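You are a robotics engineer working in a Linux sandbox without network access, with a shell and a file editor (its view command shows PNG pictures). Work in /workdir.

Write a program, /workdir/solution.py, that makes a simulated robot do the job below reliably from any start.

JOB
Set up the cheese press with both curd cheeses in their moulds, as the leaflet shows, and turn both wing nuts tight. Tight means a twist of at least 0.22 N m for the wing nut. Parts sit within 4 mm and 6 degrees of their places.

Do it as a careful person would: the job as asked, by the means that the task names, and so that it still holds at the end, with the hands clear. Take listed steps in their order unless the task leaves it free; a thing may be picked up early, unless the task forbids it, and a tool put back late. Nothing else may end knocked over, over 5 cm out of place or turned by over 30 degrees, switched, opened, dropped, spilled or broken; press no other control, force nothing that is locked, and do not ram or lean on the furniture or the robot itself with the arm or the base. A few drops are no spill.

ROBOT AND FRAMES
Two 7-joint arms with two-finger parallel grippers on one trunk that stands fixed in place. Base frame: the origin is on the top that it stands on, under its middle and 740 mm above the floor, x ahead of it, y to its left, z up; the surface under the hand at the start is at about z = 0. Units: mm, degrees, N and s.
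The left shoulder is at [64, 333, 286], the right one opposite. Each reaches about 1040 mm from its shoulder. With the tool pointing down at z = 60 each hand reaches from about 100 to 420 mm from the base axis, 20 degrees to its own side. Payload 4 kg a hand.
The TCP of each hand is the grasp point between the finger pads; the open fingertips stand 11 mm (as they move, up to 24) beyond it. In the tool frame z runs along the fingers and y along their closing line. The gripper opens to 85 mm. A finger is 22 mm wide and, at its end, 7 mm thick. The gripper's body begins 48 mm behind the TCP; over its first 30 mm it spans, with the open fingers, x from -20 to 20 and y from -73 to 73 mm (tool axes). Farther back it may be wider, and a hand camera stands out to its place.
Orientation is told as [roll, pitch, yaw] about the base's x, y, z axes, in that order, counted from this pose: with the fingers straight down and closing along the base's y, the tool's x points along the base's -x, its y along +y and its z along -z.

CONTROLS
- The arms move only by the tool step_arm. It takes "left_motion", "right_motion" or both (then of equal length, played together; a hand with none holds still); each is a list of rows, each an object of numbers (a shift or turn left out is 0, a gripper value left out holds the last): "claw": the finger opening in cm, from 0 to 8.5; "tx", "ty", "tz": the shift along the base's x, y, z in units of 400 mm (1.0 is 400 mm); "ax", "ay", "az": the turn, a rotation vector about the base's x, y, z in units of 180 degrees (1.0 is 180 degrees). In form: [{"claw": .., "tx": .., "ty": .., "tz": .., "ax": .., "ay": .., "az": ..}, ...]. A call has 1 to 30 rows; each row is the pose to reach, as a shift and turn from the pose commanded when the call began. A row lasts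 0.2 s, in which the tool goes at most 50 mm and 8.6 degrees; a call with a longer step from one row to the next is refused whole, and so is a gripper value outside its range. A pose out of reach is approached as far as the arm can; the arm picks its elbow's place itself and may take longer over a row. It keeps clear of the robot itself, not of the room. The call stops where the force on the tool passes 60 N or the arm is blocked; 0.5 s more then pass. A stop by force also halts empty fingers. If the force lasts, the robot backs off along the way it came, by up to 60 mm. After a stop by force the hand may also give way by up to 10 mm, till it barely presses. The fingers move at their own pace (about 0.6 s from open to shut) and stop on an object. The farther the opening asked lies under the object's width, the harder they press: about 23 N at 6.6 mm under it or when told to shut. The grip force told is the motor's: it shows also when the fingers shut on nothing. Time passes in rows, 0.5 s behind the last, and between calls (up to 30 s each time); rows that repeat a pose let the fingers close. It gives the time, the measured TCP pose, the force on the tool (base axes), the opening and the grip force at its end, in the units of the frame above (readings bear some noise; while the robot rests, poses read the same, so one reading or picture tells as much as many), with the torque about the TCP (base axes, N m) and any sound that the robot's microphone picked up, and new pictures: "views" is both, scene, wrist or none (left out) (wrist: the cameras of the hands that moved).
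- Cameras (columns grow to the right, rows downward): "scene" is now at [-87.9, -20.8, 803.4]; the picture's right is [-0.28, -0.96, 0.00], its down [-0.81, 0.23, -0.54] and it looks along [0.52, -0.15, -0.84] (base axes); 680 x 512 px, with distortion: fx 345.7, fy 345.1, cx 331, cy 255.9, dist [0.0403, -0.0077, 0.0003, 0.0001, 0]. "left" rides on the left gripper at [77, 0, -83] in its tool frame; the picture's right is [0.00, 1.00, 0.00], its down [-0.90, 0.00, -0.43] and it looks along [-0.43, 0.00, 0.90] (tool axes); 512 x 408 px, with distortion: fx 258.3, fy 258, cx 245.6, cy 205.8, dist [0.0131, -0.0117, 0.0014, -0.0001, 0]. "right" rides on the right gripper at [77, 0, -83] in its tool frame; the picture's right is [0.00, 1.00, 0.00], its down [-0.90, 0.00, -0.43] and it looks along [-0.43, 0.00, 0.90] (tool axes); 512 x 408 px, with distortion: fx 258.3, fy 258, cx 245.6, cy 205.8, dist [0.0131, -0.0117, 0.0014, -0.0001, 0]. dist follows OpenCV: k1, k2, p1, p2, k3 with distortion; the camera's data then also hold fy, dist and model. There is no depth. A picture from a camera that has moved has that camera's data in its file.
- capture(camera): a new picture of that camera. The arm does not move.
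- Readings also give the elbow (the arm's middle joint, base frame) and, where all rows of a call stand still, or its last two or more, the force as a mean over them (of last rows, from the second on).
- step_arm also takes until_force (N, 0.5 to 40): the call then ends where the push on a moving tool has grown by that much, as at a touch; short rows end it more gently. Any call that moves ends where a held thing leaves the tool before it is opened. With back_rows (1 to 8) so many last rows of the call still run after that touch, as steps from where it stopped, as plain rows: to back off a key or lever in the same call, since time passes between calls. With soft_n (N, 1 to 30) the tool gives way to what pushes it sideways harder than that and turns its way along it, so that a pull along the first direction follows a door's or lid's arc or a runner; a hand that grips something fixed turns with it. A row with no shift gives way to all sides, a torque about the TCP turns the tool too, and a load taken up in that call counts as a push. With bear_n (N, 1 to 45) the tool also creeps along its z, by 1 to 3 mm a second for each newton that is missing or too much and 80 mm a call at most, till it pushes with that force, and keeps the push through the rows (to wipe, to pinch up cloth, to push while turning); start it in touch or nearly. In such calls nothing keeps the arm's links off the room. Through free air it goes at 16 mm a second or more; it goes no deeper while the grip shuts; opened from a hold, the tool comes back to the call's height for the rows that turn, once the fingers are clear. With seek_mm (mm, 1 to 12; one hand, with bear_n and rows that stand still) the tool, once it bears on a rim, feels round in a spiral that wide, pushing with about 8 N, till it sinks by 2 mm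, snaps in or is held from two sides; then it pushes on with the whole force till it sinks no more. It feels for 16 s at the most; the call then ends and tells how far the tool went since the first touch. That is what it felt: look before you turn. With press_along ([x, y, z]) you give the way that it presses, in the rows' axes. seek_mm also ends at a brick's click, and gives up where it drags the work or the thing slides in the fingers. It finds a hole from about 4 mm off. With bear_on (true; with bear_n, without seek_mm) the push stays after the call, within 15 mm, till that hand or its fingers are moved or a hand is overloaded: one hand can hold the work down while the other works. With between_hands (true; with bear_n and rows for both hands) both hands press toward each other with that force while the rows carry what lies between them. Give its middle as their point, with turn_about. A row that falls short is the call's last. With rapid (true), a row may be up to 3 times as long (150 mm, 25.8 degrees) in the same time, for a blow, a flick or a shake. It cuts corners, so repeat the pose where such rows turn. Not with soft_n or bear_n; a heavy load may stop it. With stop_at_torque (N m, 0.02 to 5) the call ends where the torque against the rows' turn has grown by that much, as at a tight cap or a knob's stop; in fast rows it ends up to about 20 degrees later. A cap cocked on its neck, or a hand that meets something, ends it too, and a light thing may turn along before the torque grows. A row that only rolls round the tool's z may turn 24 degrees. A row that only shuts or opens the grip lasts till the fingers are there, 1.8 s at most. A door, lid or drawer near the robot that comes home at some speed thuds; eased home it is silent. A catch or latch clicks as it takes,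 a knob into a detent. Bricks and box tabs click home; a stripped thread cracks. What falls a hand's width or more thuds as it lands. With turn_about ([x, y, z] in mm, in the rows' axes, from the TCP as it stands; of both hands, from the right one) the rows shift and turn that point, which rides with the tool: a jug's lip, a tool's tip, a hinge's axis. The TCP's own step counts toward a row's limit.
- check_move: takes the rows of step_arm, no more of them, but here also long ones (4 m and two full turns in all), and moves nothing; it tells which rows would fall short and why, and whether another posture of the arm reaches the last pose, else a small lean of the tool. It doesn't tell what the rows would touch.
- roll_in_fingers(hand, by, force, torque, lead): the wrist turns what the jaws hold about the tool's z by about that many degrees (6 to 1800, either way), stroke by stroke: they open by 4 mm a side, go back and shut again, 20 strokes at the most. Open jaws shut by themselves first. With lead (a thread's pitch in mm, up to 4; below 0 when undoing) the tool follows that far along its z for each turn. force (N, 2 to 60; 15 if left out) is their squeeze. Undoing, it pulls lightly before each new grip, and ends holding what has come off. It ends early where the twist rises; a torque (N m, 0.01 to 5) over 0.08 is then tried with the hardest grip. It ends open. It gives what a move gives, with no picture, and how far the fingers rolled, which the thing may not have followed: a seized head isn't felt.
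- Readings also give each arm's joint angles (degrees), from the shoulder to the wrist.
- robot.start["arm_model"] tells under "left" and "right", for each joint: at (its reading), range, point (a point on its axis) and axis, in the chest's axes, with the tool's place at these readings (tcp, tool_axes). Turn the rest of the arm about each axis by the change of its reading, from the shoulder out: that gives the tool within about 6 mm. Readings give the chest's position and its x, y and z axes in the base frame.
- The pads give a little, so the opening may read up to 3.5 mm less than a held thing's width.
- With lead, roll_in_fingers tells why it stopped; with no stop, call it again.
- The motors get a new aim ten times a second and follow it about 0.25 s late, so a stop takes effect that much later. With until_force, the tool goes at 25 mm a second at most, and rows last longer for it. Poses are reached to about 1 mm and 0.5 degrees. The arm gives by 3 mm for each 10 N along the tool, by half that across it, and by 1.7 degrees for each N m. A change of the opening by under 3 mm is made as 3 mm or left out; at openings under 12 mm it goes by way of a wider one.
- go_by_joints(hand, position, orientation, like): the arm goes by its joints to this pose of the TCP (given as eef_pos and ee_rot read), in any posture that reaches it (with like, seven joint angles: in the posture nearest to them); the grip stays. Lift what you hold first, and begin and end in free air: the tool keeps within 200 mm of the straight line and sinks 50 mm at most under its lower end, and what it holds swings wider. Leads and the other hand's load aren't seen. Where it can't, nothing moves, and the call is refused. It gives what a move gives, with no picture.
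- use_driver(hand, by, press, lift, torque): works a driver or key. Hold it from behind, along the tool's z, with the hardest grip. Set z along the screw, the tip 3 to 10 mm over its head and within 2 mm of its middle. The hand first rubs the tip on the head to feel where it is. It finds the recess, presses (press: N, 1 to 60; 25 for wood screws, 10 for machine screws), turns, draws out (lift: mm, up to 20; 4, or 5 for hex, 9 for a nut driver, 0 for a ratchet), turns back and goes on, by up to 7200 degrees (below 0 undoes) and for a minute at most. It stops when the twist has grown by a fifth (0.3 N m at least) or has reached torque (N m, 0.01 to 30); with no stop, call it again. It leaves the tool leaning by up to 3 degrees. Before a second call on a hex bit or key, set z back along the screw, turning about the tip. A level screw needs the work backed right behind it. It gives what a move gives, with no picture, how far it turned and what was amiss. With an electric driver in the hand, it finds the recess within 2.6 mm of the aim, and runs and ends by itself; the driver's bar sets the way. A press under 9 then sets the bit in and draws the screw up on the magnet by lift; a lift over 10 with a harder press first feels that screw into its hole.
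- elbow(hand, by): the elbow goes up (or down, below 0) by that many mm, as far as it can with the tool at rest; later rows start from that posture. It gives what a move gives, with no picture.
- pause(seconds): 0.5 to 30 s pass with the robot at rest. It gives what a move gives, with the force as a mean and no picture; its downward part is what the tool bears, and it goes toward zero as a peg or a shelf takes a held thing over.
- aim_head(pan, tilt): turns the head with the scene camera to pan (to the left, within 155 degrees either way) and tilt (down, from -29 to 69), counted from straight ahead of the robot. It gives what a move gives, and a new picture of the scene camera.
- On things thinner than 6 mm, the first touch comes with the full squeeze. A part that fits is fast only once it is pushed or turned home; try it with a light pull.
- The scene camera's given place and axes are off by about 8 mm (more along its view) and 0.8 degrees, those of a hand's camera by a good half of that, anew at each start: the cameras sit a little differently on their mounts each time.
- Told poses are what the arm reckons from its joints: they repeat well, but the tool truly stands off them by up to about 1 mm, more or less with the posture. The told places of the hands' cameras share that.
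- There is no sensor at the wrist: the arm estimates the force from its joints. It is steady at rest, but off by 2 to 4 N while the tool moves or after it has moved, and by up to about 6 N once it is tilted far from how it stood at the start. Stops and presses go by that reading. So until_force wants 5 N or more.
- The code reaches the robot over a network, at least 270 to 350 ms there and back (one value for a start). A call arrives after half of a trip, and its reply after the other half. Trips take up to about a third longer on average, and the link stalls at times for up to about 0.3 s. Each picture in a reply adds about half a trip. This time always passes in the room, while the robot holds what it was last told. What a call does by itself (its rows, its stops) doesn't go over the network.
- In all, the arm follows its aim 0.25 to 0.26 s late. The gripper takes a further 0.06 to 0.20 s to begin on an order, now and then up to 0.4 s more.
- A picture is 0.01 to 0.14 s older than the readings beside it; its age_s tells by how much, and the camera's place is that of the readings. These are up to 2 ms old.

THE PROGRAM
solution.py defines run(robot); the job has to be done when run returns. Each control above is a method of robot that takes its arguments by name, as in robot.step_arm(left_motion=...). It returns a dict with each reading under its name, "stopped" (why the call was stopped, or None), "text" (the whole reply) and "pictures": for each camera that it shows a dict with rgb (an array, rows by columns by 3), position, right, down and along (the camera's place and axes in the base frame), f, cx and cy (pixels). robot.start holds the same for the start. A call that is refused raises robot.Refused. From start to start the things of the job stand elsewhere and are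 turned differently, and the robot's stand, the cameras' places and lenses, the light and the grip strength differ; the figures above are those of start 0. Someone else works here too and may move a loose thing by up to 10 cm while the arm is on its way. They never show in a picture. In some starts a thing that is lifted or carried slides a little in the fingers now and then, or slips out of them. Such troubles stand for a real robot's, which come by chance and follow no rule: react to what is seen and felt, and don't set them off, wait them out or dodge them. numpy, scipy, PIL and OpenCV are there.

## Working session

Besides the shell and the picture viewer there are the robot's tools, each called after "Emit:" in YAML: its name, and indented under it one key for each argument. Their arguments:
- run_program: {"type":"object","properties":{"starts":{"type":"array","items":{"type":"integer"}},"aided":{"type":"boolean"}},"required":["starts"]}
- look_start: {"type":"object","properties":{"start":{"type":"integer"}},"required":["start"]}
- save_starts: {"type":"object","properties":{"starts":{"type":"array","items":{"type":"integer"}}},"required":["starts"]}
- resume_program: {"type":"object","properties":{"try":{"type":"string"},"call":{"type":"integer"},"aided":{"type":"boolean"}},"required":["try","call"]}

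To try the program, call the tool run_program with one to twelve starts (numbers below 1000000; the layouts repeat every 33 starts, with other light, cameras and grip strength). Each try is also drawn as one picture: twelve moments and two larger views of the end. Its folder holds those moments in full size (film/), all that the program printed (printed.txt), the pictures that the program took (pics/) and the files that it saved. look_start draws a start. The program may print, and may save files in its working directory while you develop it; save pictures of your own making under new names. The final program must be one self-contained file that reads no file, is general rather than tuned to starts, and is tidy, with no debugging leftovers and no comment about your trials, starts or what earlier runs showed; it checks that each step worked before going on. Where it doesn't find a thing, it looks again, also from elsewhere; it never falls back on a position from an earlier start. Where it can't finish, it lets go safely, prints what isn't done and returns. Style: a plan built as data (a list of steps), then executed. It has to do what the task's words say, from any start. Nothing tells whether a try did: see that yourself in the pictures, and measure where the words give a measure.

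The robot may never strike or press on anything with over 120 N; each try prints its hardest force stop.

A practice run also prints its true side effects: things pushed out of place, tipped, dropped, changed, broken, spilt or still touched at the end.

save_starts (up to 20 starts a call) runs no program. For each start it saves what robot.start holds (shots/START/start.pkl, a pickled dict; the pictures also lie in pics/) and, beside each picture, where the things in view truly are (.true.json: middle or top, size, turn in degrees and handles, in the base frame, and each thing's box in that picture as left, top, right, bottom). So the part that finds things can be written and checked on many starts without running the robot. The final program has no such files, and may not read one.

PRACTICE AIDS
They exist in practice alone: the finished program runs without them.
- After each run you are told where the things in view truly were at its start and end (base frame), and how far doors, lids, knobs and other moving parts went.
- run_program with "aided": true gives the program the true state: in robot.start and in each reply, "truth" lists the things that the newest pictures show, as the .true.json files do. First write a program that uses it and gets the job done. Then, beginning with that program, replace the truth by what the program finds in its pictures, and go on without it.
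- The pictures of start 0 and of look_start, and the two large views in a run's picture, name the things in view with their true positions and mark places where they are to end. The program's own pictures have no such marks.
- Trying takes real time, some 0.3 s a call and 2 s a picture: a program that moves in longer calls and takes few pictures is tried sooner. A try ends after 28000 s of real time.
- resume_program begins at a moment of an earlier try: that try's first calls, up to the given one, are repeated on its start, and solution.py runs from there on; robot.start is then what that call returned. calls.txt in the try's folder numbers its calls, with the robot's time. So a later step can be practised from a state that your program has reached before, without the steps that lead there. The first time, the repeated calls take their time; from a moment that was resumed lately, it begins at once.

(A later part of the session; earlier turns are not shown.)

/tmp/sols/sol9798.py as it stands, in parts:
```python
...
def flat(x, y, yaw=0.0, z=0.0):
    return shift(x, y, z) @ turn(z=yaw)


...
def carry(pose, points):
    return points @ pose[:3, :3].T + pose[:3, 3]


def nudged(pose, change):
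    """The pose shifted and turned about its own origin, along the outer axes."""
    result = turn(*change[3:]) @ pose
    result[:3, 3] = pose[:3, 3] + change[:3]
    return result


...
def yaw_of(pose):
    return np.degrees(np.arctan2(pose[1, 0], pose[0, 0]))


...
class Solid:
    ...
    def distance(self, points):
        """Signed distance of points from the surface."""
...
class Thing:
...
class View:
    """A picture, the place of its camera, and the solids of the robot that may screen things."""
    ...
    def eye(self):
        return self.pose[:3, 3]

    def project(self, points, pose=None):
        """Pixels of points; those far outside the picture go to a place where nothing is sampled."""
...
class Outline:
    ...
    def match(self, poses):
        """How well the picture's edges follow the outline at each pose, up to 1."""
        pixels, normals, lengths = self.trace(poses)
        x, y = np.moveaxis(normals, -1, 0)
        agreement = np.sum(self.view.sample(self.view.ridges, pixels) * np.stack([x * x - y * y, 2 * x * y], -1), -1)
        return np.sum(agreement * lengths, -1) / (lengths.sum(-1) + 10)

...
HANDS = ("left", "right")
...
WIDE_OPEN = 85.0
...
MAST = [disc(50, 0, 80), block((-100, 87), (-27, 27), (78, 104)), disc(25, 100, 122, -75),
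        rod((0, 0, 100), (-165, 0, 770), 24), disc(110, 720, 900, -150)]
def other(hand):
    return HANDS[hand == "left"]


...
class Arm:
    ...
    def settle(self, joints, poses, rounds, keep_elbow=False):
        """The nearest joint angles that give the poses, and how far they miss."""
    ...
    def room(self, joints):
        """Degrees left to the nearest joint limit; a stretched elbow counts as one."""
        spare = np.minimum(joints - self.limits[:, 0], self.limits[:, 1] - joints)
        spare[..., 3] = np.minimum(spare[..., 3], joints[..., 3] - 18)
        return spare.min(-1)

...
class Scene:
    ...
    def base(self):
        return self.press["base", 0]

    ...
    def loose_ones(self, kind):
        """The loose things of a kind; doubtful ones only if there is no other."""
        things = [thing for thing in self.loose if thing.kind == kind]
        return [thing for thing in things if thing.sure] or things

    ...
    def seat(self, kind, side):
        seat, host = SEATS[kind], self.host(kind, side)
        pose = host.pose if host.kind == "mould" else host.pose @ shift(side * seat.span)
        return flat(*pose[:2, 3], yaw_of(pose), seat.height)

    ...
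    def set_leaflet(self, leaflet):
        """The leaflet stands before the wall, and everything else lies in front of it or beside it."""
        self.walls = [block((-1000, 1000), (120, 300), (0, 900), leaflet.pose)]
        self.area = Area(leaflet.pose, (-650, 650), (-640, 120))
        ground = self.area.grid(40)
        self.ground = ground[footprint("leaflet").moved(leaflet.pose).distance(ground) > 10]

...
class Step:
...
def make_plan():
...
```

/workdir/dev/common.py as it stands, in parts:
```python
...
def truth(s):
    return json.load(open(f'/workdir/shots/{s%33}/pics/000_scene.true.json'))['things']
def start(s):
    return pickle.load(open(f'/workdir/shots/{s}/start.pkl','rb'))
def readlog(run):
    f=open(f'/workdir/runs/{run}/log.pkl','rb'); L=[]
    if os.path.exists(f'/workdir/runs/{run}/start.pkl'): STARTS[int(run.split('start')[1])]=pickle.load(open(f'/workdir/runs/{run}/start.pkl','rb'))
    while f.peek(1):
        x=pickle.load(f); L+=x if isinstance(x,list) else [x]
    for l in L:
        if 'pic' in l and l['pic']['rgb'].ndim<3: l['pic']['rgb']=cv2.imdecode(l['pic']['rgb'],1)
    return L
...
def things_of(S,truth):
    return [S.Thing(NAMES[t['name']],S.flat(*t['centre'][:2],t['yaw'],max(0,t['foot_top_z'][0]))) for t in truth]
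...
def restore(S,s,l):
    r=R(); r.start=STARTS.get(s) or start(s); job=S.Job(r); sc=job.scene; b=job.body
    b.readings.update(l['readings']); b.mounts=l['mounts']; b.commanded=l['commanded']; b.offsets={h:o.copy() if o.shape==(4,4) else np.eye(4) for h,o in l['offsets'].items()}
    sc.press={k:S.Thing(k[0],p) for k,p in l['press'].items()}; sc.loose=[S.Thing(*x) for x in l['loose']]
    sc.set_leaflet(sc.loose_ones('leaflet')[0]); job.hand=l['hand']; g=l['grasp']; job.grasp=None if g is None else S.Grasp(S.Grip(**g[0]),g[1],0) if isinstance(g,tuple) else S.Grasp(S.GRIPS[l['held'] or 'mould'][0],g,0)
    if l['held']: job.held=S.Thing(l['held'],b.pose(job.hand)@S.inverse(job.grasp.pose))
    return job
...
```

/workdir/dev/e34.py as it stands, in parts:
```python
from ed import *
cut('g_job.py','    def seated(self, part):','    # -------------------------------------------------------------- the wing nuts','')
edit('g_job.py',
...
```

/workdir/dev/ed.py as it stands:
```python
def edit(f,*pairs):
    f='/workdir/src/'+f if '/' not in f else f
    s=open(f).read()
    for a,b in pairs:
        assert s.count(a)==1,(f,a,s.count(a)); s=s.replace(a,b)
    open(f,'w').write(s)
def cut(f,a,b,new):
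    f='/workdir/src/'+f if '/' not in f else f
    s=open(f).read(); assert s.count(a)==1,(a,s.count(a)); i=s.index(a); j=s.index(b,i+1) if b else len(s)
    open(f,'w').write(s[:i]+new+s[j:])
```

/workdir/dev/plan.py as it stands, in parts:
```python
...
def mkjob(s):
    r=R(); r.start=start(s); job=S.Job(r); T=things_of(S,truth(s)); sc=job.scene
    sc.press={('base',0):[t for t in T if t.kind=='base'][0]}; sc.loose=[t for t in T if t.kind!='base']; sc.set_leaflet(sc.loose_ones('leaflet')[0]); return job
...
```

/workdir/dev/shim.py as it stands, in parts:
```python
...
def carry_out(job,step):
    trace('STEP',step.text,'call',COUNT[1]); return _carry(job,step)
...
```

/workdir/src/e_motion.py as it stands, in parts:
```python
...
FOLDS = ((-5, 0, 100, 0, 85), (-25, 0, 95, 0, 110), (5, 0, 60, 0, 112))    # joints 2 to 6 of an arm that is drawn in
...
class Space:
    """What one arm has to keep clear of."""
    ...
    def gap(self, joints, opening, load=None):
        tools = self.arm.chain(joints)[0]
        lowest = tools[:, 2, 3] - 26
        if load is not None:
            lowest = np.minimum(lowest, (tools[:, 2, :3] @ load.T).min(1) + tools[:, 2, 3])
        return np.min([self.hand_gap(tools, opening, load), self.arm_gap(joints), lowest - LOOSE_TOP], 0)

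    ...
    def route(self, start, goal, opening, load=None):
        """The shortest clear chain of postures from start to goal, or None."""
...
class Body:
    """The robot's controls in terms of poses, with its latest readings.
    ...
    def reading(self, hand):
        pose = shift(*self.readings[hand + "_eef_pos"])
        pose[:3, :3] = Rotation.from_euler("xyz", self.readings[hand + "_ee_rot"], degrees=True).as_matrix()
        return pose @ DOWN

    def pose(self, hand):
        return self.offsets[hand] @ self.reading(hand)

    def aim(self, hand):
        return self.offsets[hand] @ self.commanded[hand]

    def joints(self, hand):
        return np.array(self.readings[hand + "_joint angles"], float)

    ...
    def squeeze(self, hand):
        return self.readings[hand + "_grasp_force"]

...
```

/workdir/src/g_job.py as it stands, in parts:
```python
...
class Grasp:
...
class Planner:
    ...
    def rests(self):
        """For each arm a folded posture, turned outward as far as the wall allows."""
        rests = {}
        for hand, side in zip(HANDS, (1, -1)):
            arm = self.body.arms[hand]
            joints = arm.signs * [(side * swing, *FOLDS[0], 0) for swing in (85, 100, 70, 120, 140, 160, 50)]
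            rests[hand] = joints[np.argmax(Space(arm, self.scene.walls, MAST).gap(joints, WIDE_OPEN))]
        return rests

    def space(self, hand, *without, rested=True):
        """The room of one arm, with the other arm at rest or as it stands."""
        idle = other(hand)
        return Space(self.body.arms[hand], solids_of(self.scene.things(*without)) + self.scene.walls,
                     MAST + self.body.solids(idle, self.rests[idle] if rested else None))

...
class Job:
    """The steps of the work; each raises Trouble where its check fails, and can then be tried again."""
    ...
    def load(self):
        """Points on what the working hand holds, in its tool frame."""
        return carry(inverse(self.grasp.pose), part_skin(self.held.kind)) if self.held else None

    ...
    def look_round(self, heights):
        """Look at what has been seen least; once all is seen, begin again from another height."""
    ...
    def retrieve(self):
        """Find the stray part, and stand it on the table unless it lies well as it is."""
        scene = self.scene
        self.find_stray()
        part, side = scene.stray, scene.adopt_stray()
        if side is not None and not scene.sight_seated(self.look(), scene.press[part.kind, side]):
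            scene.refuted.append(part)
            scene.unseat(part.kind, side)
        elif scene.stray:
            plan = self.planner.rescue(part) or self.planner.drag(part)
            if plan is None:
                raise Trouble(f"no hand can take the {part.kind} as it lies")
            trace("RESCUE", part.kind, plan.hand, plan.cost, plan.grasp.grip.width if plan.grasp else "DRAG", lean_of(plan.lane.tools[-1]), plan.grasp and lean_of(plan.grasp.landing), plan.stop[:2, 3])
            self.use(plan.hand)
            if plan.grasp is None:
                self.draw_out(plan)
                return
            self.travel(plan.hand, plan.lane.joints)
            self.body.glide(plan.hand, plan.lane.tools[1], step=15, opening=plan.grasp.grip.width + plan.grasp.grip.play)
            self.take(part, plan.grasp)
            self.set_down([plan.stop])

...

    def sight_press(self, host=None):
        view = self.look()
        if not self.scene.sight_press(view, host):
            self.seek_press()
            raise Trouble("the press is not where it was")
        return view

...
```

View /workdir/runs/023_start115/film.png

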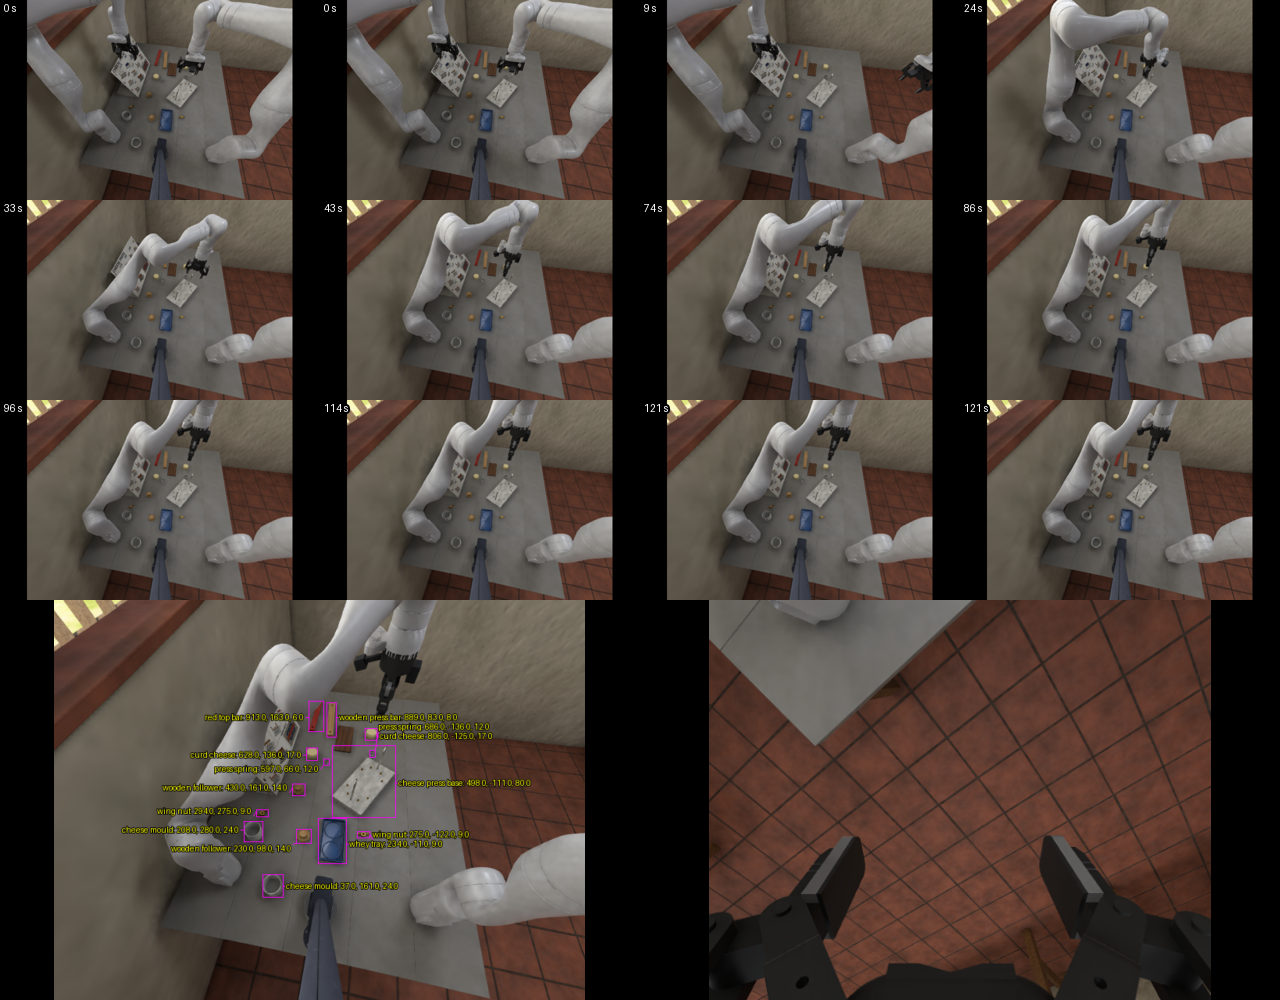

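```bash
cd /workdir/dev; cat common.py; cat plan.py | head -80
```

```text
STARTS={}
import os,json,pickle,numpy as np,cv2
def truth(s):
    return json.load(open(f'/workdir/shots/{s%33}/pics/000_scene.true.json'))['things']
def start(s):
    return pickle.load(open(f'/workdir/shots/{s}/start.pkl','rb'))
def readlog(run):
    f=open(f'/workdir/runs/{run}/log.pkl','rb'); L=[]
    if os.path.exists(f'/workdir/runs/{run}/start.pkl'): STARTS[int(run.split('start')[1])]=pickle.load(open(f'/workdir/runs/{run}/start.pkl','rb'))
    while f.peek(1):
        x=pickle.load(f); L+=x if isinstance(x,list) else [x]
    for l in L:
        if 'pic' in l and l['pic']['rgb'].ndim<3: l['pic']['rgb']=cv2.imdecode(l['pic']['rgb'],1)
    return L
NAMES={'cheese press base':'base','whey tray':'tray','wooden press bar':'wooden bar','red top bar':'red bar','cheese mould':'mould','curd cheese':'cheese','wooden follower':'follower','press spring':'spring','wing nut':'wing nut','curd board':'board','cheese press leaflet':'leaflet'}
def things_of(S,truth):
    return [S.Thing(NAMES[t['name']],S.flat(*t['centre'][:2],t['yaw'],max(0,t['foot_top_z'][0]))) for t in truth]
def overlay(view,outs,zoom=4,pad=12,poses=None,box=None):
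    tr=[o.trace(o.thing.pose if poses is None else p)[0] for o,p in zip(outs,poses or outs)]
    al=np.vstack(tr)
    if box is None:
        lo=np.maximum(al.min(0)-pad,0).astype(int); hi=np.minimum(al.max(0)+pad,view.rgb.shape[1::-1]).astype(int)
    else: lo,hi=np.array(box[:2]),np.array(box[2:])
    if zoom>20: zoom=zoom/max(hi-lo)
    im=view.rgb[lo[1]:hi[1],lo[0]:hi[0]]; im=(255*(im/np.percentile(im,99.7)).clip(0,1)**0.8).astype(np.uint8)
    im=cv2.resize(im,None,fx=zoom,fy=zoom,interpolation=cv2.INTER_CUBIC)
    for p in (al-lo+.5)*zoom-.5: cv2.circle(im,(int(p[0]*16),int(p[1]*16)),16,(0,255,0),-1,cv2.LINE_AA,4)
    return im
class R: pass
def restore(S,s,l):
    r=R(); r.start=STARTS.get(s) or start(s); job=S.Job(r); sc=job.scene; b=job.body
    b.readings.update(l['readings']); b.mounts=l['mounts']; b.commanded=l['commanded']; b.offsets={h:o.copy() if o.shape==(4,4) else np.eye(4) for h,o in l['offsets'].items()}
    sc.press={k:S.Thing(k[0],p) for k,p in l['press'].items()}; sc.loose=[S.Thing(*x) for x in l['loose']]
    sc.set_leaflet(sc.loose_ones('leaflet')[0]); job.hand=l['hand']; g=l['grasp']; job.grasp=None if g is None else S.Grasp(S.Grip(**g[0]),g[1],0) if isinstance(g,tuple) else S.Grasp(S.GRIPS[l['held'] or 'mould'][0],g,0)
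    if l['held']: job.held=S.Thing(l['held'],b.pose(job.hand)@S.inverse(job.grasp.pose))
    return job
def view_of(S,job,l):
    job.body.robot.capture=lambda camera:{'pictures':{camera:l['pic']}}
    return job.body.look(l['hand'])
import sys,time; from common import *; import load; S=load.load()
np.set_printoptions(precision=2,suppress=True,linewidth=200)
class R: pass
def mkjob(s):
    r=R(); r.start=start(s); job=S.Job(r); T=things_of(S,truth(s)); sc=job.scene
    sc.press={('base',0):[t for t in T if t.kind=='base'][0]}; sc.loose=[t for t in T if t.kind!='base']; sc.set_leaflet(sc.loose_ones('leaflet')[0]); return job
if __name__=='__main__':
  for s in map(int,sys.argv[1:]):
    job=mkjob(s); sc=job.scene; P=job.planner; row=[]; t0=time.time(); hand='right'
    for step in S.make_plan():
        if step.action==S.Job.put:
            kind,side=step.arguments; parts=sc.loose_ones(kind)
            plans=[p for t in parts for p in [P.transfer(t,t.pose,side,hand)] if p]
            plans=plans or [p for t in parts for p in [P.relay(t,side)] if p]
            if plans:
                p=min(plans,key=lambda p:p.cost); hand=p.hand; row.append(f"{kind[:3]}:{'RELAY' if p.stop is not None else ''}{hand[0]}{S.lean_of(p.grasp.pose):.0f}{'*' if p.grasp.grip.toll else ''}/{p.cost:.0f}"); sc.loose.remove(p.part)
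            else: row.append(kind+(':NONE' if parts else ':-'))
            sc.press[kind,side]=S.Thing(kind,sc.seat(kind,side))
        if step.action==S.Job.screw and step.text.endswith('tight'): row.append('T:'+','.join(f'{h[0]}{l[0].cost:.1f}' for h in S.HANDS for l in [P.nut_lanes(h,step.arguments[0])] if l))
    print(s,*row,f'{time.time()-t0:.0f}s',flush=True)
```

```bash
cd /workdir/dev; cat > c50.py <<'E'
import sys,time; from common import *; import load; S=load.load()
np.set_printoptions(precision=1,suppress=True,linewidth=200)
L=readlog('023_start115'); l=L[-1]; job=restore(S,115,l); P=job.planner; b=job.body
print([(t.kind,t.pose[:3,3].round(),round(S.yaw_of(t.pose))) for t in job.scene.loose])
print('shoulder',b.arms['left'].shoulder,b.arms['left'].signs,b.arms['left'].limits)
print(P.rests, b.joints('left'))
arm=b.arms['left']
for sw in range(-180,181,10):
    out=[]
    for fold in S.FOLDS:
        j=arm.signs*[(sw,*fold,0)]
        out+= [S.Space(arm,job.scene.walls,S.MAST).gap(j,85)[0], P.space('left',rested=False).gap(j,85)[0]]
    print(sw,np.array(out),arm.pose(j[0])[:3,3])
E
python3 c50.py
```

```text
[('leaflet', array([594., 329.,  -0.]), -2)]
shoulder [ 60.  330.  285.8] [-1.  1.  1.  1.  1.  1.  1.] [[-175.  175.]
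 [-126.  126.]
 [-175.  175.]
 [   2.  145.]
 [-175.  175.]
 [-117.  117.]
 [-175.  175.]]
{'left': array([-160.,   -5.,    0.,  100.,    0.,   85.,    0.]), 'right': array([-85.,  -5.,  -0., 100.,  -0.,  85.,  -0.])} [  45.    40.6    1.3   51.4   -1.    87.8 -124. ]
-180 [40. 40. 40. 40. 40. 40.] [-277.8  331.4  528.8]
-170 [40. 40. 40. 40. 40. 40.] [-272.9  272.7  528.8]
-160 [40.  40.  16.1 16.1 40.  40. ] [-257.9  215.8  528.8]
-150 [ 40.   40.  -12.1 -12.1  20.9  20.9] [-233.2  162.3  528.8]
-140 [  7.6   7.6 -37.5 -37.5 -33.2 -33.2] [-199.7  113.9  528.8]
-130 [ -8.7  -8.7 -59.5 -59.5 -78.5 -78.5] [-158.2   72.1  528.8]
-120 [-22.8 -22.8 -77.3 -77.3 -92.1 -92.1] [-110.1   38.1  528.8]
-110 [-23.6 -23.6 -90.5 -90.5 -60.3 -60.3] [-56.9  13.  528.8]
-100 [ 18.9  18.9 -98.6 -98.6  -9.5  -9.5] [ -0.1  -2.5 528.8]
-90 [  37.9   37.9 -101.4 -101.4   40.    40. ] [ 58.6  -7.8 528.8]
-80 [ 39.5  39.5 -98.8 -98.8  40.   40. ] [117.3  -3.  528.8]
-70 [ 40.   40.  -90.8 -90.8  40.   40. ] [174.2  12.  528.8]
-60 [ 40.   40.  -77.8 -77.8  40.   40. ] [227.7  36.7 528.8]
-50 [ 40.  40. -60. -60.  40.  40.] [276.1  70.3 528.8]
-40 [ 40.   40.  -38.1 -38.1  40.   40. ] [317.9 111.7 528.8]
-30 [ 40.   40.  -12.8 -12.8  40.   40. ] [351.9 159.8 528.8]
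-20 [40.  40.  15.3 15.3 40.  40. ] [377.  213.1 528.8]
-10 [40. 40. 40. 40. 40. 40.] [392.5 269.9 528.8]
0 [40. 40. 40. 40. 40. 40.] [397.8 328.5 528.8]
10 [  0.2   0.2  32.2  32.2 -11.7 -11.7] [393.  387.2 528.8]
20 [-44.9 -44.9  13.6  13.6 -66.7 -66.7] [378.  444.2 528.8]
30 [-90.9 -90.9 -13.8 -13.8 -93.7 -93.7] [353.3 497.6 528.8]
40 [-101.1 -101.1  -36.9  -36.9 -130.3 -130.3] [319.7 546.  528.8]
50 [-134.4 -134.4  -54.9  -54.9 -132.9 -132.9] [278.3 587.8 528.8]
60 [-124.9 -124.9  -67.9  -67.9 -126.8 -126.8] [230.2 621.8 528.8]
70 [-130.8 -130.8  -80.6  -80.6 -133.1 -133.1] [176.9 646.9 528.8]
80 [-139.9 -139.9  -86.9  -86.9 -142.  -142. ] [120.1 662.4 528.8]
90 [-142.2 -142.2  -87.4  -87.4 -141.8 -141.8] [ 61.5 667.8 528.8]
100 [-137.8 -137.8  -86.1  -86.1 -139.5 -139.5] [  2.8 662.9 528.8]
110 [-126.6 -126.6  -78.1  -78.1 -128.1 -128.1] [-54.1 647.9 528.8]
120 [-131.4 -131.4  -65.3  -65.3 -134.3 -134.3] [-107.6  623.3  528.8]
130 [-126.  -126.   -51.4  -51.4 -123.2 -123.2] [-156.   589.7  528.8]
140 [ -93.8  -93.8  -32.   -32.  -118.3 -118.3] [-197.8  548.2  528.8]
150 [-83.3 -83.3  -7.7  -7.7 -94.  -94. ] [-231.8  500.1  528.8]
160 [-33.4 -33.4  16.8  16.8 -52.1 -52.1] [-256.9  446.9  528.8]
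170 [13.  13.  36.2 36.2  4.3  4.3] [-272.4  390.1  528.8]
180 [40. 40. 40. 40. 40. 40.] [-277.8  331.4  528.8]
```

```bash
cd /workdir/dev; cat > c51.py <<'E'
from plan import *
for s in range(33):
    job=mkjob(s); P=job.planner; b=job.body; row=[]
    for h in S.HANDS:
        arm=b.arms[h]; r=P.rests[h]
        row.append(f"{h} swing {r[0]*arm.signs[0]:.0f} gap {S.Space(arm,job.scene.walls,S.MAST).gap(r[None],85)[0]:.0f} shoulder-wall {job.scene.walls[0].distance(arm.shoulder):.0f}")
    print(s,round(S.yaw_of(job.scene.loose_ones('leaflet')[0].pose)),*row)
E
python3 c51.py
```

```text
0 -89 left swing 85 gap 40 shoulder-wall 796 right swing -85 gap 40 shoulder-wall 807
1 -91 left swing 85 gap 40 shoulder-wall 803 right swing -85 gap 40 shoulder-wall 791
2 -133 left swing 85 gap 40 shoulder-wall 860 right swing -85 gap 40 shoulder-wall 410
3 -135 left swing 85 gap 40 shoulder-wall 839 right swing -85 gap 40 shoulder-wall 373
4 -94 left swing 85 gap 40 shoulder-wall 720 right swing -85 gap 40 shoulder-wall 673
5 -135 left swing 85 gap 40 shoulder-wall 850 right swing -85 gap 40 shoulder-wall 383
6 -87 left swing 85 gap 40 shoulder-wall 730 right swing -85 gap 40 shoulder-wall 764
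7 -134 left swing 85 gap 40 shoulder-wall 849 right swing -85 gap 40 shoulder-wall 390
8 -89 left swing 85 gap 40 shoulder-wall 791 right swing -85 gap 40 shoulder-wall 802
9 -91 left swing 85 gap 40 shoulder-wall 705 right swing -85 gap 40 shoulder-wall 693
10 -89 left swing 85 gap 40 shoulder-wall 647 right swing -85 gap 40 shoulder-wall 658
11 -135 left swing 85 gap 40 shoulder-wall 744 right swing -120 gap 40 shoulder-wall 278
12 -92 left swing 85 gap 40 shoulder-wall 824 right swing -85 gap 40 shoulder-wall 801
13 -42 left swing 120 gap 40 shoulder-wall 291 right swing -85 gap 40 shoulder-wall 781
14 -47 left swing 85 gap 40 shoulder-wall 403 right swing -85 gap 40 shoulder-wall 853
15 -89 left swing 85 gap 40 shoulder-wall 799 right swing -85 gap 40 shoulder-wall 810
16 -2 left swing 160 gap -25 shoulder-wall 141 right swing -85 gap 40 shoulder-wall 801
17 -92 left swing 85 gap 40 shoulder-wall 739 right swing -85 gap 40 shoulder-wall 715
18 -97 left swing 85 gap 40 shoulder-wall 808 right swing -85 gap 40 shoulder-wall 727
19 -91 left swing 85 gap 40 shoulder-wall 715 right swing -85 gap 40 shoulder-wall 704
20 -88 left swing 85 gap 40 shoulder-wall 781 right swing -85 gap 40 shoulder-wall 804
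21 -90 left swing 85 gap 40 shoulder-wall 809 right swing -85 gap 40 shoulder-wall 809
22 -94 left swing 85 gap 40 shoulder-wall 778 right swing -85 gap 40 shoulder-wall 732
23 -133 left swing 85 gap 40 shoulder-wall 841 right swing -85 gap 40 shoulder-wall 391
24 -133 left swing 85 gap 40 shoulder-wall 856 right swing -85 gap 40 shoulder-wall 406
25 -97 left swing 85 gap 40 shoulder-wall 760 right swing -85 gap 40 shoulder-wall 680
26 -134 left swing 85 gap 40 shoulder-wall 802 right swing -100 gap 40 shoulder-wall 344
27 -93 left swing 85 gap 40 shoulder-wall 767 right swing -85 gap 40 shoulder-wall 732
28 -92 left swing 85 gap 40 shoulder-wall 811 right swing -85 gap 40 shoulder-wall 788
29 -142 left swing 85 gap 40 shoulder-wall 837 right swing -120 gap 40 shoulder-wall 317
30 -92 left swing 85 gap 40 shoulder-wall 751 right swing -85 gap 40 shoulder-wall 728
31 -138 left swing 85 gap 40 shoulder-wall 804 right swing -100 gap 40 shoulder-wall 314
32 -90 left swing 85 gap 40 shoulder-wall 739 right swing -85 gap 40 shoulder-wall 739
```

```bash
cd /workdir; python3 - <<'E'
from PIL import Image
ims=[Image.open(f'shots/{s}/pics/000_scene.png').resize((340,256)) for s in range(33)]
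W=Image.new('RGB',(340*6,256*6))
from PIL import ImageDraw
for i,im in enumerate(ims):
    ImageDraw.Draw(im).text((3,3),str(i),fill=(255,255,0)); W.paste(im,(340*(i%6),256*(i//6)))
W.save('v/all.png')
E
```

```text
(no output)
```

View /workdir/v/all.png

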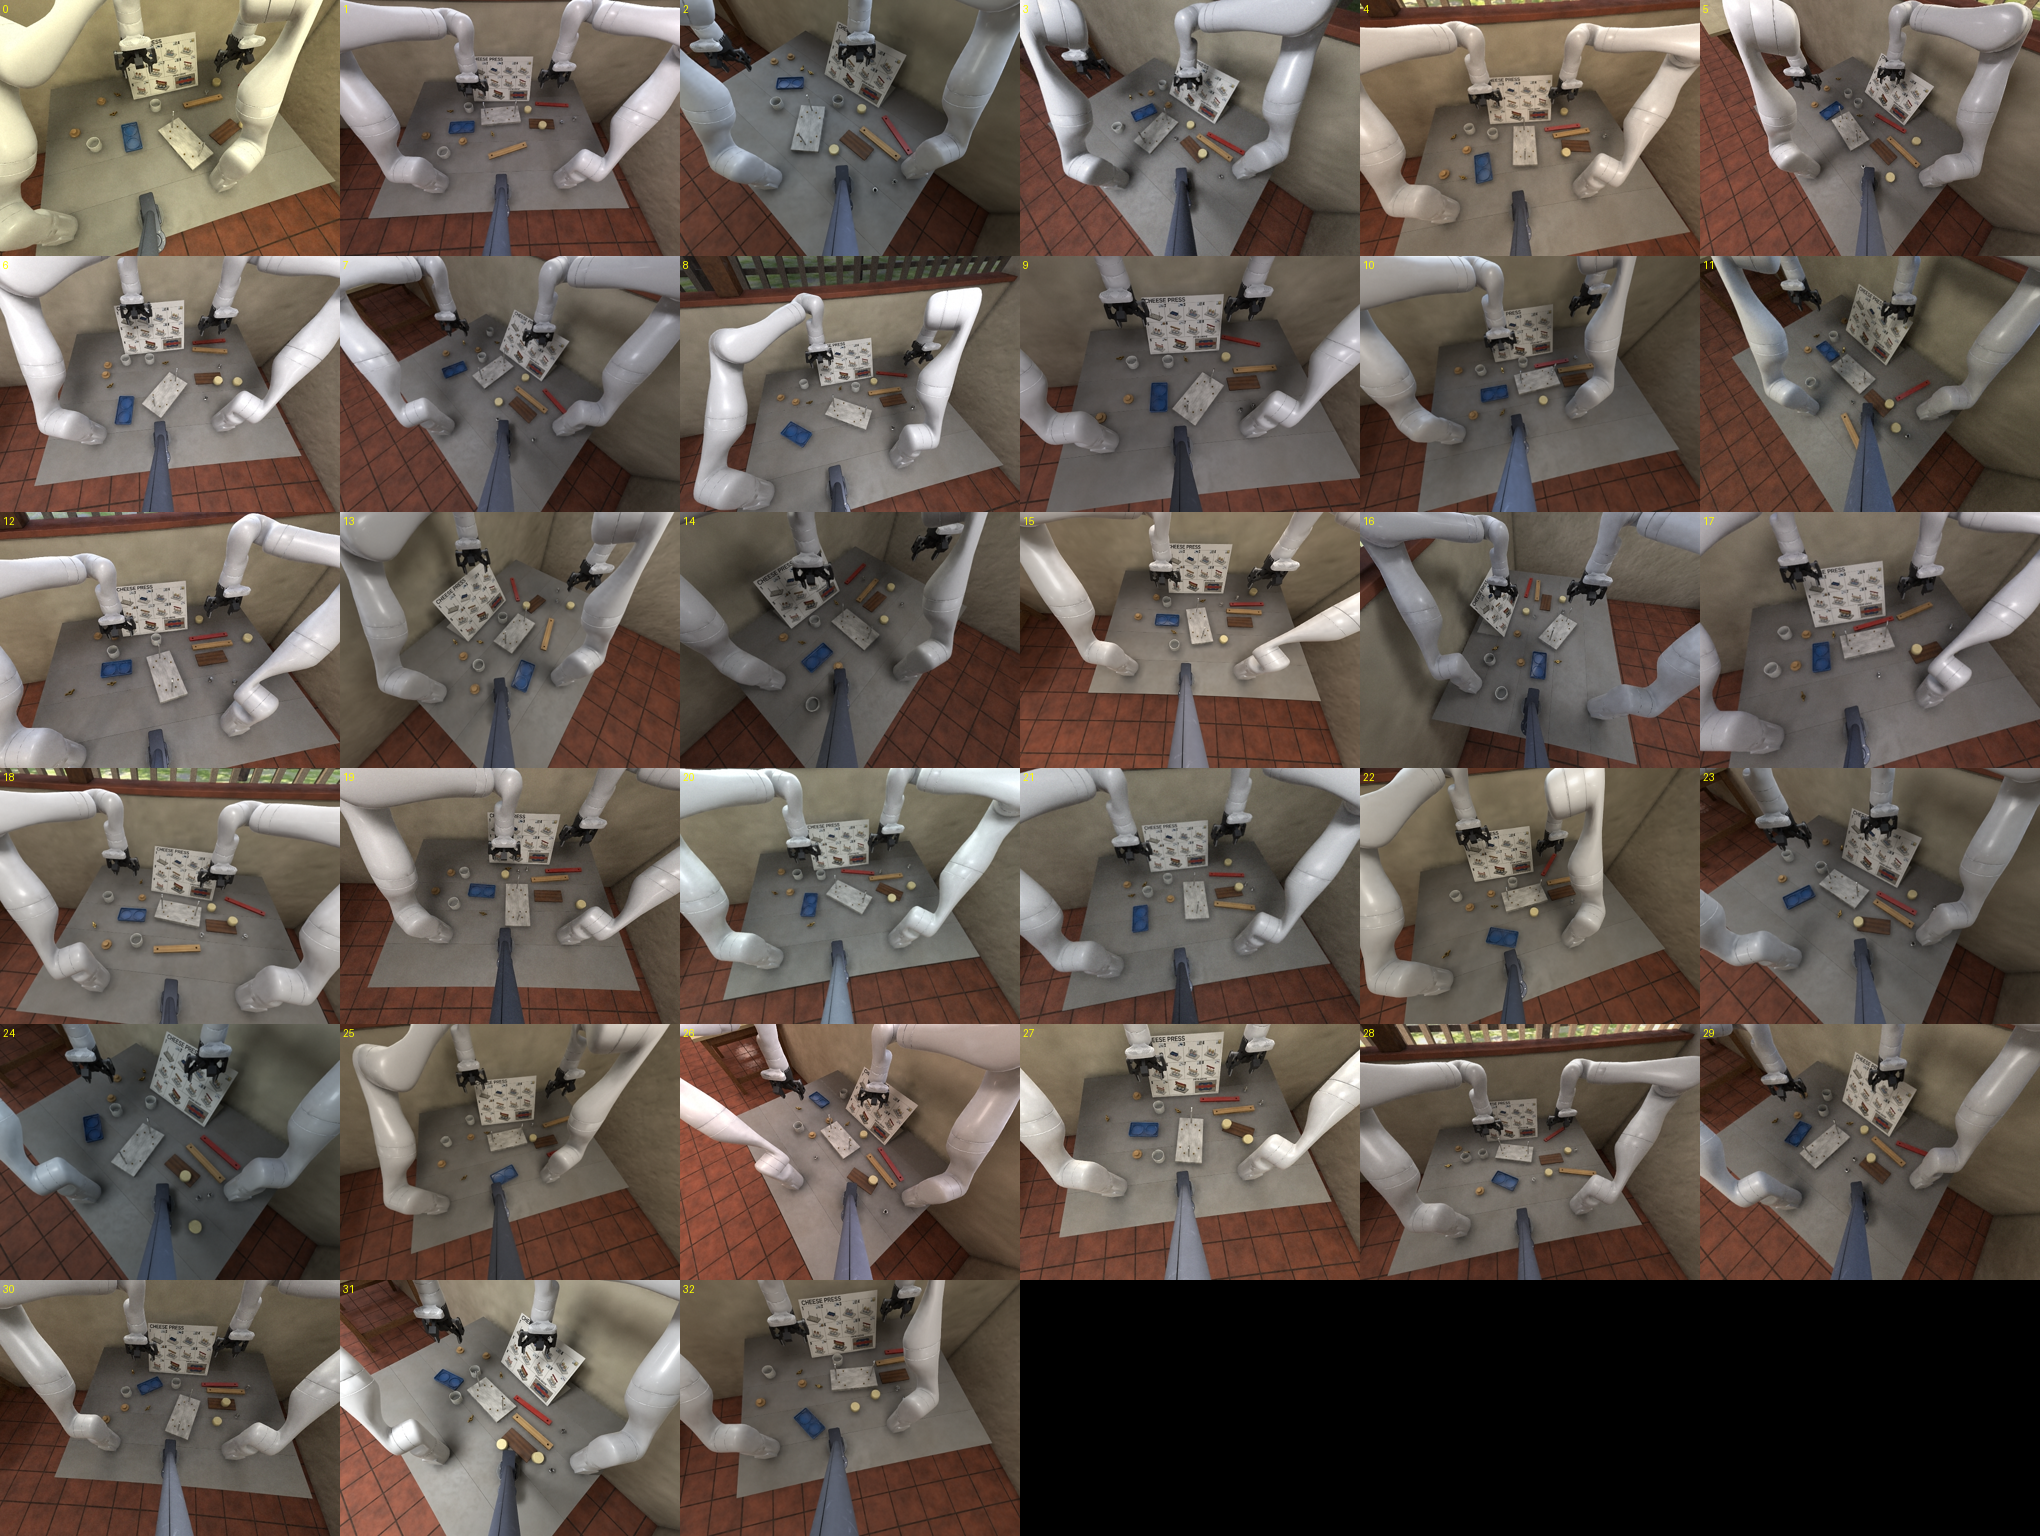

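```bash
cd /workdir/dev; cat > c52.py <<'E'
from plan import *
import cv2
outs=[]
for s in (16,4,11,13):
    job=mkjob(s); v=S.View(start(s)['pictures']['scene']); lf=job.scene.loose_ones('leaflet')[0].pose
    im=np.clip(v.rgb*255/np.percentile(v.rgb,99),0,255).astype(np.uint8).copy()
    for x,c in ((700,(255,0,0)),(800,(0,255,0)),(900,(0,0,255)),(1000,(255,255,0))):
        pts=S.carry(lf,np.array([(x,y,-740) for y in range(-1500,200,40)],float))
        for p in v.project(pts): cv2.circle(im,tuple(np.round(p).astype(int)),1,c,-1)
    for x,c in ((635,(255,255,255)),):
        pts=S.carry(lf,np.array([(x,y,0) for y in range(-800,200,40)],float))
        for p in v.project(pts): cv2.circle(im,tuple(np.round(p).astype(int)),1,c,-1)
    outs.append(im)
cv2.imwrite('/workdir/v/c52.png',np.vstack([np.hstack(outs[:2]),np.hstack(outs[2:])])[...,::-1])
E
python3 c52.py
```

```text
(no output)
```

View /workdir/v/c52.png

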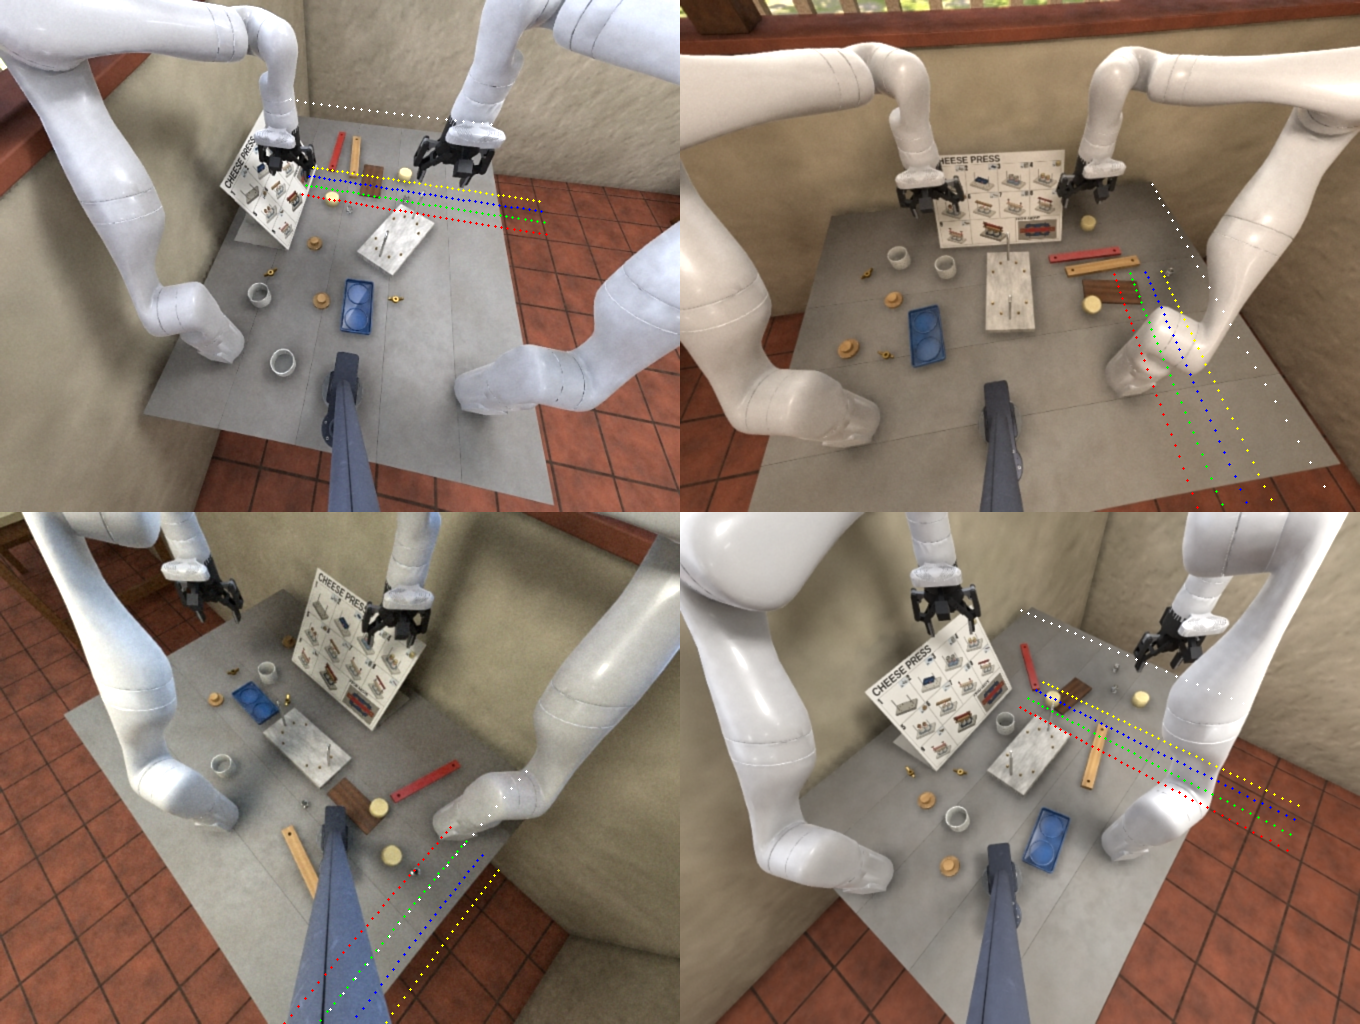

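```bash
cd /workdir/dev; cat moves.py | head -60; grep -h "swing" ../runs/023_*/trace.txt | python3 -c "
import sys,re,numpy as np
rows=[]
for l in sys.stdin:
    m=re.match(r'\s*(\d+)\s+swing (\w+) ([-\d.]+) ([-\d.]+) \[(.*?)\] miss \[(.*?)\] ([\d.]+)',l)
    if m:
        dq=np.array(m[5].split(),float); miss=np.array(m[6].split(),float)
        rows.append((float(m[3]),np.abs(dq).max(),np.abs(miss).max(),float(m[7]),l.strip()))
print(len(rows))
d=np.array([r[:4] for r in rows]); ex=d[:,0]-d[:,1]/19
print(np.percentile(ex,[0,1,10,50,90,99,100]), np.percentile(d[:,2],[50,90,99,100]), np.percentile(d[:,3],[50,90,99,100]))
for i in np.argsort(-ex)[:10]: print(round(ex[i],1),rows[i][4])
print()
for i in np.argsort(-d[:,2])[:10]: print(round(ex[i],1),rows[i][4])
"; grep -h REFUSED ../runs/023_*/trace.txt
```

```text
import sys; from common import *
np.set_printoptions(precision=0,suppress=True,linewidth=200)
for run in sys.argv[1:]:
    s=int(run.split('start')[1]); L=readlog(run); known={}
    for t in truth(s%33): known.setdefault(t['name'],[]).append(t)
    for i,l in enumerate(L):
        for t in l.get('truth') or []:
            c=np.array(t['centre']); K=known.setdefault(t['name'],[])
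            if c[2]>(30 if 'base' not in t['name'] else 90) and 'leaflet' not in t['name']: continue
            d=[np.linalg.norm(c[:2]-k['centre'][:2]) for k in K]
            if not d or min(d)>6:
                k=K[int(np.argmin(d))] if d else t; print(run,i,round(l['readings']['time']),t['name'],c,'from',k['centre'],round(min(d+[999])),'yaw',t['yaw'],k['yaw'],'tilt',t['tilt']); K.append(t)
905
[-0.00526316  0.27957895  0.53157895  0.95789474  1.42705263  1.74189474
  2.06473684] [ 1.    4.   10.96 34.  ] [  0.54   0.92   1.22 174.69]
2.1 1147   swing left 7.17 1.03 [ 11. -19. -15.  35.  12. -17. -97.] miss [ 1. -0.  1.  0. -1. -0.  1.] 0.62
2.1 159   swing right 3.16 2.64 [-21. -12.   0.  -2.   1.  14.  -0.] miss [ 3. -0.  3.  0.  0.  0. -0.] 1.01
2.0 231   swing right 4.02 2.18 [38.  4. -2. -3.  2. -1. 24.] miss [-1.  0. -2. -0.  1.  0. -1.] 1.07
1.9 804   swing right 3.56 1.14 [-26. -29.   0.  31.  -1.  -3. -24.] miss [-1.  0. -2. -0.  1. -0. -1.] 0.41
1.9 784   swing right 5.71 0.29 [ 36. -22.  46.  44. -44.  29. -72.] miss [-0. -0. -1. -0.  0. -0. -1.] 0.48
1.9 85   swing right 4.38 0.42 [ 47.   4. -24.  10.  -1. -14.  -1.] miss [-21.   0. -20.  -0.  -0.  -0.   1.] 0.80
1.9 188   swing left 3.95 2.15 [-39. -24.   3.  27.  -1.  -3.   1.] miss [ 2. -0.  3.  0. -1. -0.  1.] 0.98
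1.9 1188   swing right 4.52 0.48 [-50.  -6.  18.  -8.   0.  14.   0.] miss [19. -1. 19.  1.  0. -0.  0.] 0.59
1.8 570   swing right 3.34 0.16 [ 30.  22.  -4.  -4.   0. -17.   1.] miss [-1. -0. -1. -0.  0. -0. -0.] 1.12
1.7 452   swing left 2.90 0.80 [ 20.  -9.  -1. -14.   1.  22.  12.] miss [ 0.  0. -0.  0.  0.  0. -0.] 0.91

1.7 747   swing left 3.33 1.07 [  2. -20.   2.  29.   6.  -7. -31.] miss [ -3.  21.  -0. -31.  -8.   6.  34.] 174.69
1.9 85   swing right 4.38 0.42 [ 47.   4. -24.  10.  -1. -14.  -1.] miss [-21.   0. -20.  -0.  -0.  -0.   1.] 0.80
1.9 1188   swing right 4.52 0.48 [-50.  -6.  18.  -8.   0.  14.   0.] miss [19. -1. 19.  1.  0. -0.  0.] 0.59
1.4 92   swing left 4.20 39.92 [-53.  -3.  12.  -5.   0.   8.  -1.] miss [13. -1. 12.  1.  1. -0. -1.] 0.26
1.1 863   swing right 9.60 0.90 [ 14. -14. -18.  16.   2.  -3. 162.] miss [-12.   0. -12.  -0.   1.  -0.  -0.] 0.47
0.7 30   swing left 4.90 0.30 [ 79. -13.  72.  31. -15. -32.   3.] miss [-11.   0. -12.  -0.   1.   0.  -1.] 0.30
1.1 339   swing left 4.03 1.07 [-56.  -8.  13.  -7.  -1.  14.   1.] miss [11. -0. 12.  0. -1. -0.  1.] 0.37
1.0 598   swing left 3.66 4.54 [-50.  -8.  12.  -7.  -1.  15.   1.] miss [10. -0. 11.  0. -1. -0.  1.] 0.49
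1.2 118   swing right 6.36 3.34 [ -4. -13.  -6.   3.  -2.  11.  98.] miss [-11.   0. -10.  -0.  -0.   0.   1.] 0.20
1.5 1194   swing right 3.91 0.59 [-45.  -8.   5.  -5.   0.  13.   1.] miss [10. -0. 11.  0. -1. -0.  1.] 0.39
646 REFUSED go_by_joints it found no way there; nothing moved
157 REFUSED go_by_joints it found no way there; nothing moved
159 REFUSED go_by_joints it found no way there; nothing moved
159 REFUSED go_by_joints it found no way there; nothing moved
```

```bash
cd /workdir/dev; python3 - <<'E'
from ed import *
cut('g_job.py','        """For each arm a folded posture, turned outward','    def space(self','''        """For each arm a folded posture that it can get to, turned outward as far as the wall allows."""
        rests = {}
        for hand, side in zip(HANDS, (1, -1)):
            arm, start = self.body.arms[hand], self.body.joints(hand)
            space = Space(arm, self.scene.walls, MAST)
            postures = arm.signs * [(side * swing, *FOLDS[0], 0) for swing in (85, 100, 70, 120, 140, 50, 25, 0, -20, -40)]
            postures = postures[np.argsort(-space.gap(postures, WIDE_OPEN), kind="stable")]
            rests[hand] = next((rest for rest in postures if space.route(start, rest, WIDE_OPEN) is not None), postures[0])
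        return rests

''')
E
cat > dry.py <<'E'
import sys,time,copy; from common import *; import load; S=load.load()
from scipy.spatial.transform import Rotation
np.set_printoptions(precision=1,suppress=True,linewidth=200)
class Fake:
    class Refused(Exception): pass
    def __init__(s,st): s.start=st; s.job=None; s.path=0
    def out(s,h,j):
        p=s.job.body.arms[h].pose(j); s.path+=np.abs(j-s.job.body.joints(h)).max()
        return {h+'_joint angles':j,h+'_eef_pos':p[:3,3],h+'_ee_rot':Rotation.from_matrix((p@S.DOWN)[:3,:3]).as_euler('xyz',degrees=True),'stopped':None,'text':''}
    def go_by_joints(s,hand,position,orientation,like): return s.out(hand,np.array(like))
    def step_arm(s,**a):
        h='left' if 'left_motion' in a else 'right'; b=s.job.body; rows=a[h+'_motion']; st=b.commanded[h]
        poses=[S.nudged(st,np.array([r[k] for k in('tx','ty','tz','ax','ay','az')])*np.repeat([400,180],3)) for r in rows]
        j=b.joints(h)[None]; arm=b.arms[h]
        for p in poses: j,miss=arm.settle(j,p[None],4)
        if miss[0]>1.5 or arm.room(j)[0]<-0.5 and j[0,3]>18: s.notes.append(f'limit{j[0].round()}')
        o=s.out(h,j[0]); cl=[r['claw']*10 for r in rows if 'claw' in r]
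        if cl:
            w=s.job.grasp.grip.width if s.job.grasp else 0
            o[h+'_width']=max(cl[-1],w); o[h+'_grasp_force']=10
        return o
class V:
    def __init__(s,t): s.tool=t; s.screens=[]
S.Body.look=lambda b,h:V(b.aim(h))
for n in('sight','sight_press','sight_seated'): setattr(S.Scene,n,lambda *a:True)
S.Job.survey=lambda *a:None; S.sight_held=lambda *a:1
S.Job.find_press=lambda j:setattr(j,'unseen',np.ones(len(j.scene.ground)))
S.Job.base_in=lambda j,v,r:(1,j.scene.base.pose); S.find_mount=lambda v,p:(np.eye(4),p[0],[1]*len(p))
S.Job.count_parts=lambda j:[j.look_round((290,220)) for _ in range(1)]
def sight_nut(j,side):
    n=j.scene.press['wing nut',side]; n.pose[2,3]=S.NUT_HOME+1.2; j.grasp=S.Grasp(S.NUT_GRIP,np.eye(4),0); return n
S.Job.sight_nut=sight_nut; S.Body.twist=lambda b,h:0.0
tn=S.Job.turn_nut; S.Job.turn_nut=lambda j,*a,**k:(tn(j,*a,**k),True)[1]
def world(s,mirror,extra=np.eye(4)):
    st=copy.deepcopy({k:v for k,v in start(s).items() if k!='pictures'}); T=things_of(S,truth(s))
    if mirror:
        for t in T:
            y=S.yaw_of(t.pose); t.pose=S.flat(t.pose[0,3],-t.pose[1,3],180-y,t.pose[2,3])
        j={h:np.array(st[S.other(h)+'_joint angles'])*[-1,1,-1,1,-1,1,-1] for h in S.HANDS}
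    r=Fake(st); job=r.job=S.Job(r); r.notes=[]; sc=job.scene
    if mirror:
        for h in S.HANDS: job.body.readings.update(r.out(h,j[h])); job.body.commanded[h]=job.body.reading(h)
    sc.press={('base',0):[t for t in T if t.kind=='base'][0]}; sc.loose=[t for t in T if t.kind!='base']; sc.set_leaflet(sc.loose_ones('leaflet')[0])
    return r,job
if __name__=='__main__':
  for a in sys.argv[1:]:
    r,job=world(int(a.strip('m')),'m' in a); t0=time.process_time(); res='ok'
    for step in S.make_plan()+[S.Step('clear',S.Job.stand_clear)]:
        if step.action==S.Job.put and not job.scene.loose_ones(step.arguments[0]):
            job.scene.press[step.arguments]=S.Thing(step.arguments[0],job.scene.seat(*step.arguments)); continue
        if not S.carry_out(job,step): res='FAILED '+step.text; break
    print(a,res,[round(job.planner.rests[h][0]) for h in S.HANDS],f'{time.process_time()-t0:.0f}s path {r.path:.0f}',*r.notes[:3],flush=True)
E
(python3 dry.py 16 11 & python3 dry.py 16m 11m; wait)
```

```text
16 ok [0, -85] 45s path 5517
16m ok [-85, 0] 48s path 5888
11 ok [-85, -120] 82s path 6978
measure the camera of the left hand: the left arm has no clear way
measure the camera of the left hand: the left arm has no clear way
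measure the camera of the left hand: the left arm has no clear way
measure the camera of the left hand: the left arm has no clear way
11m FAILED measure the camera of the left hand [-120, -85] 154s path 127
```

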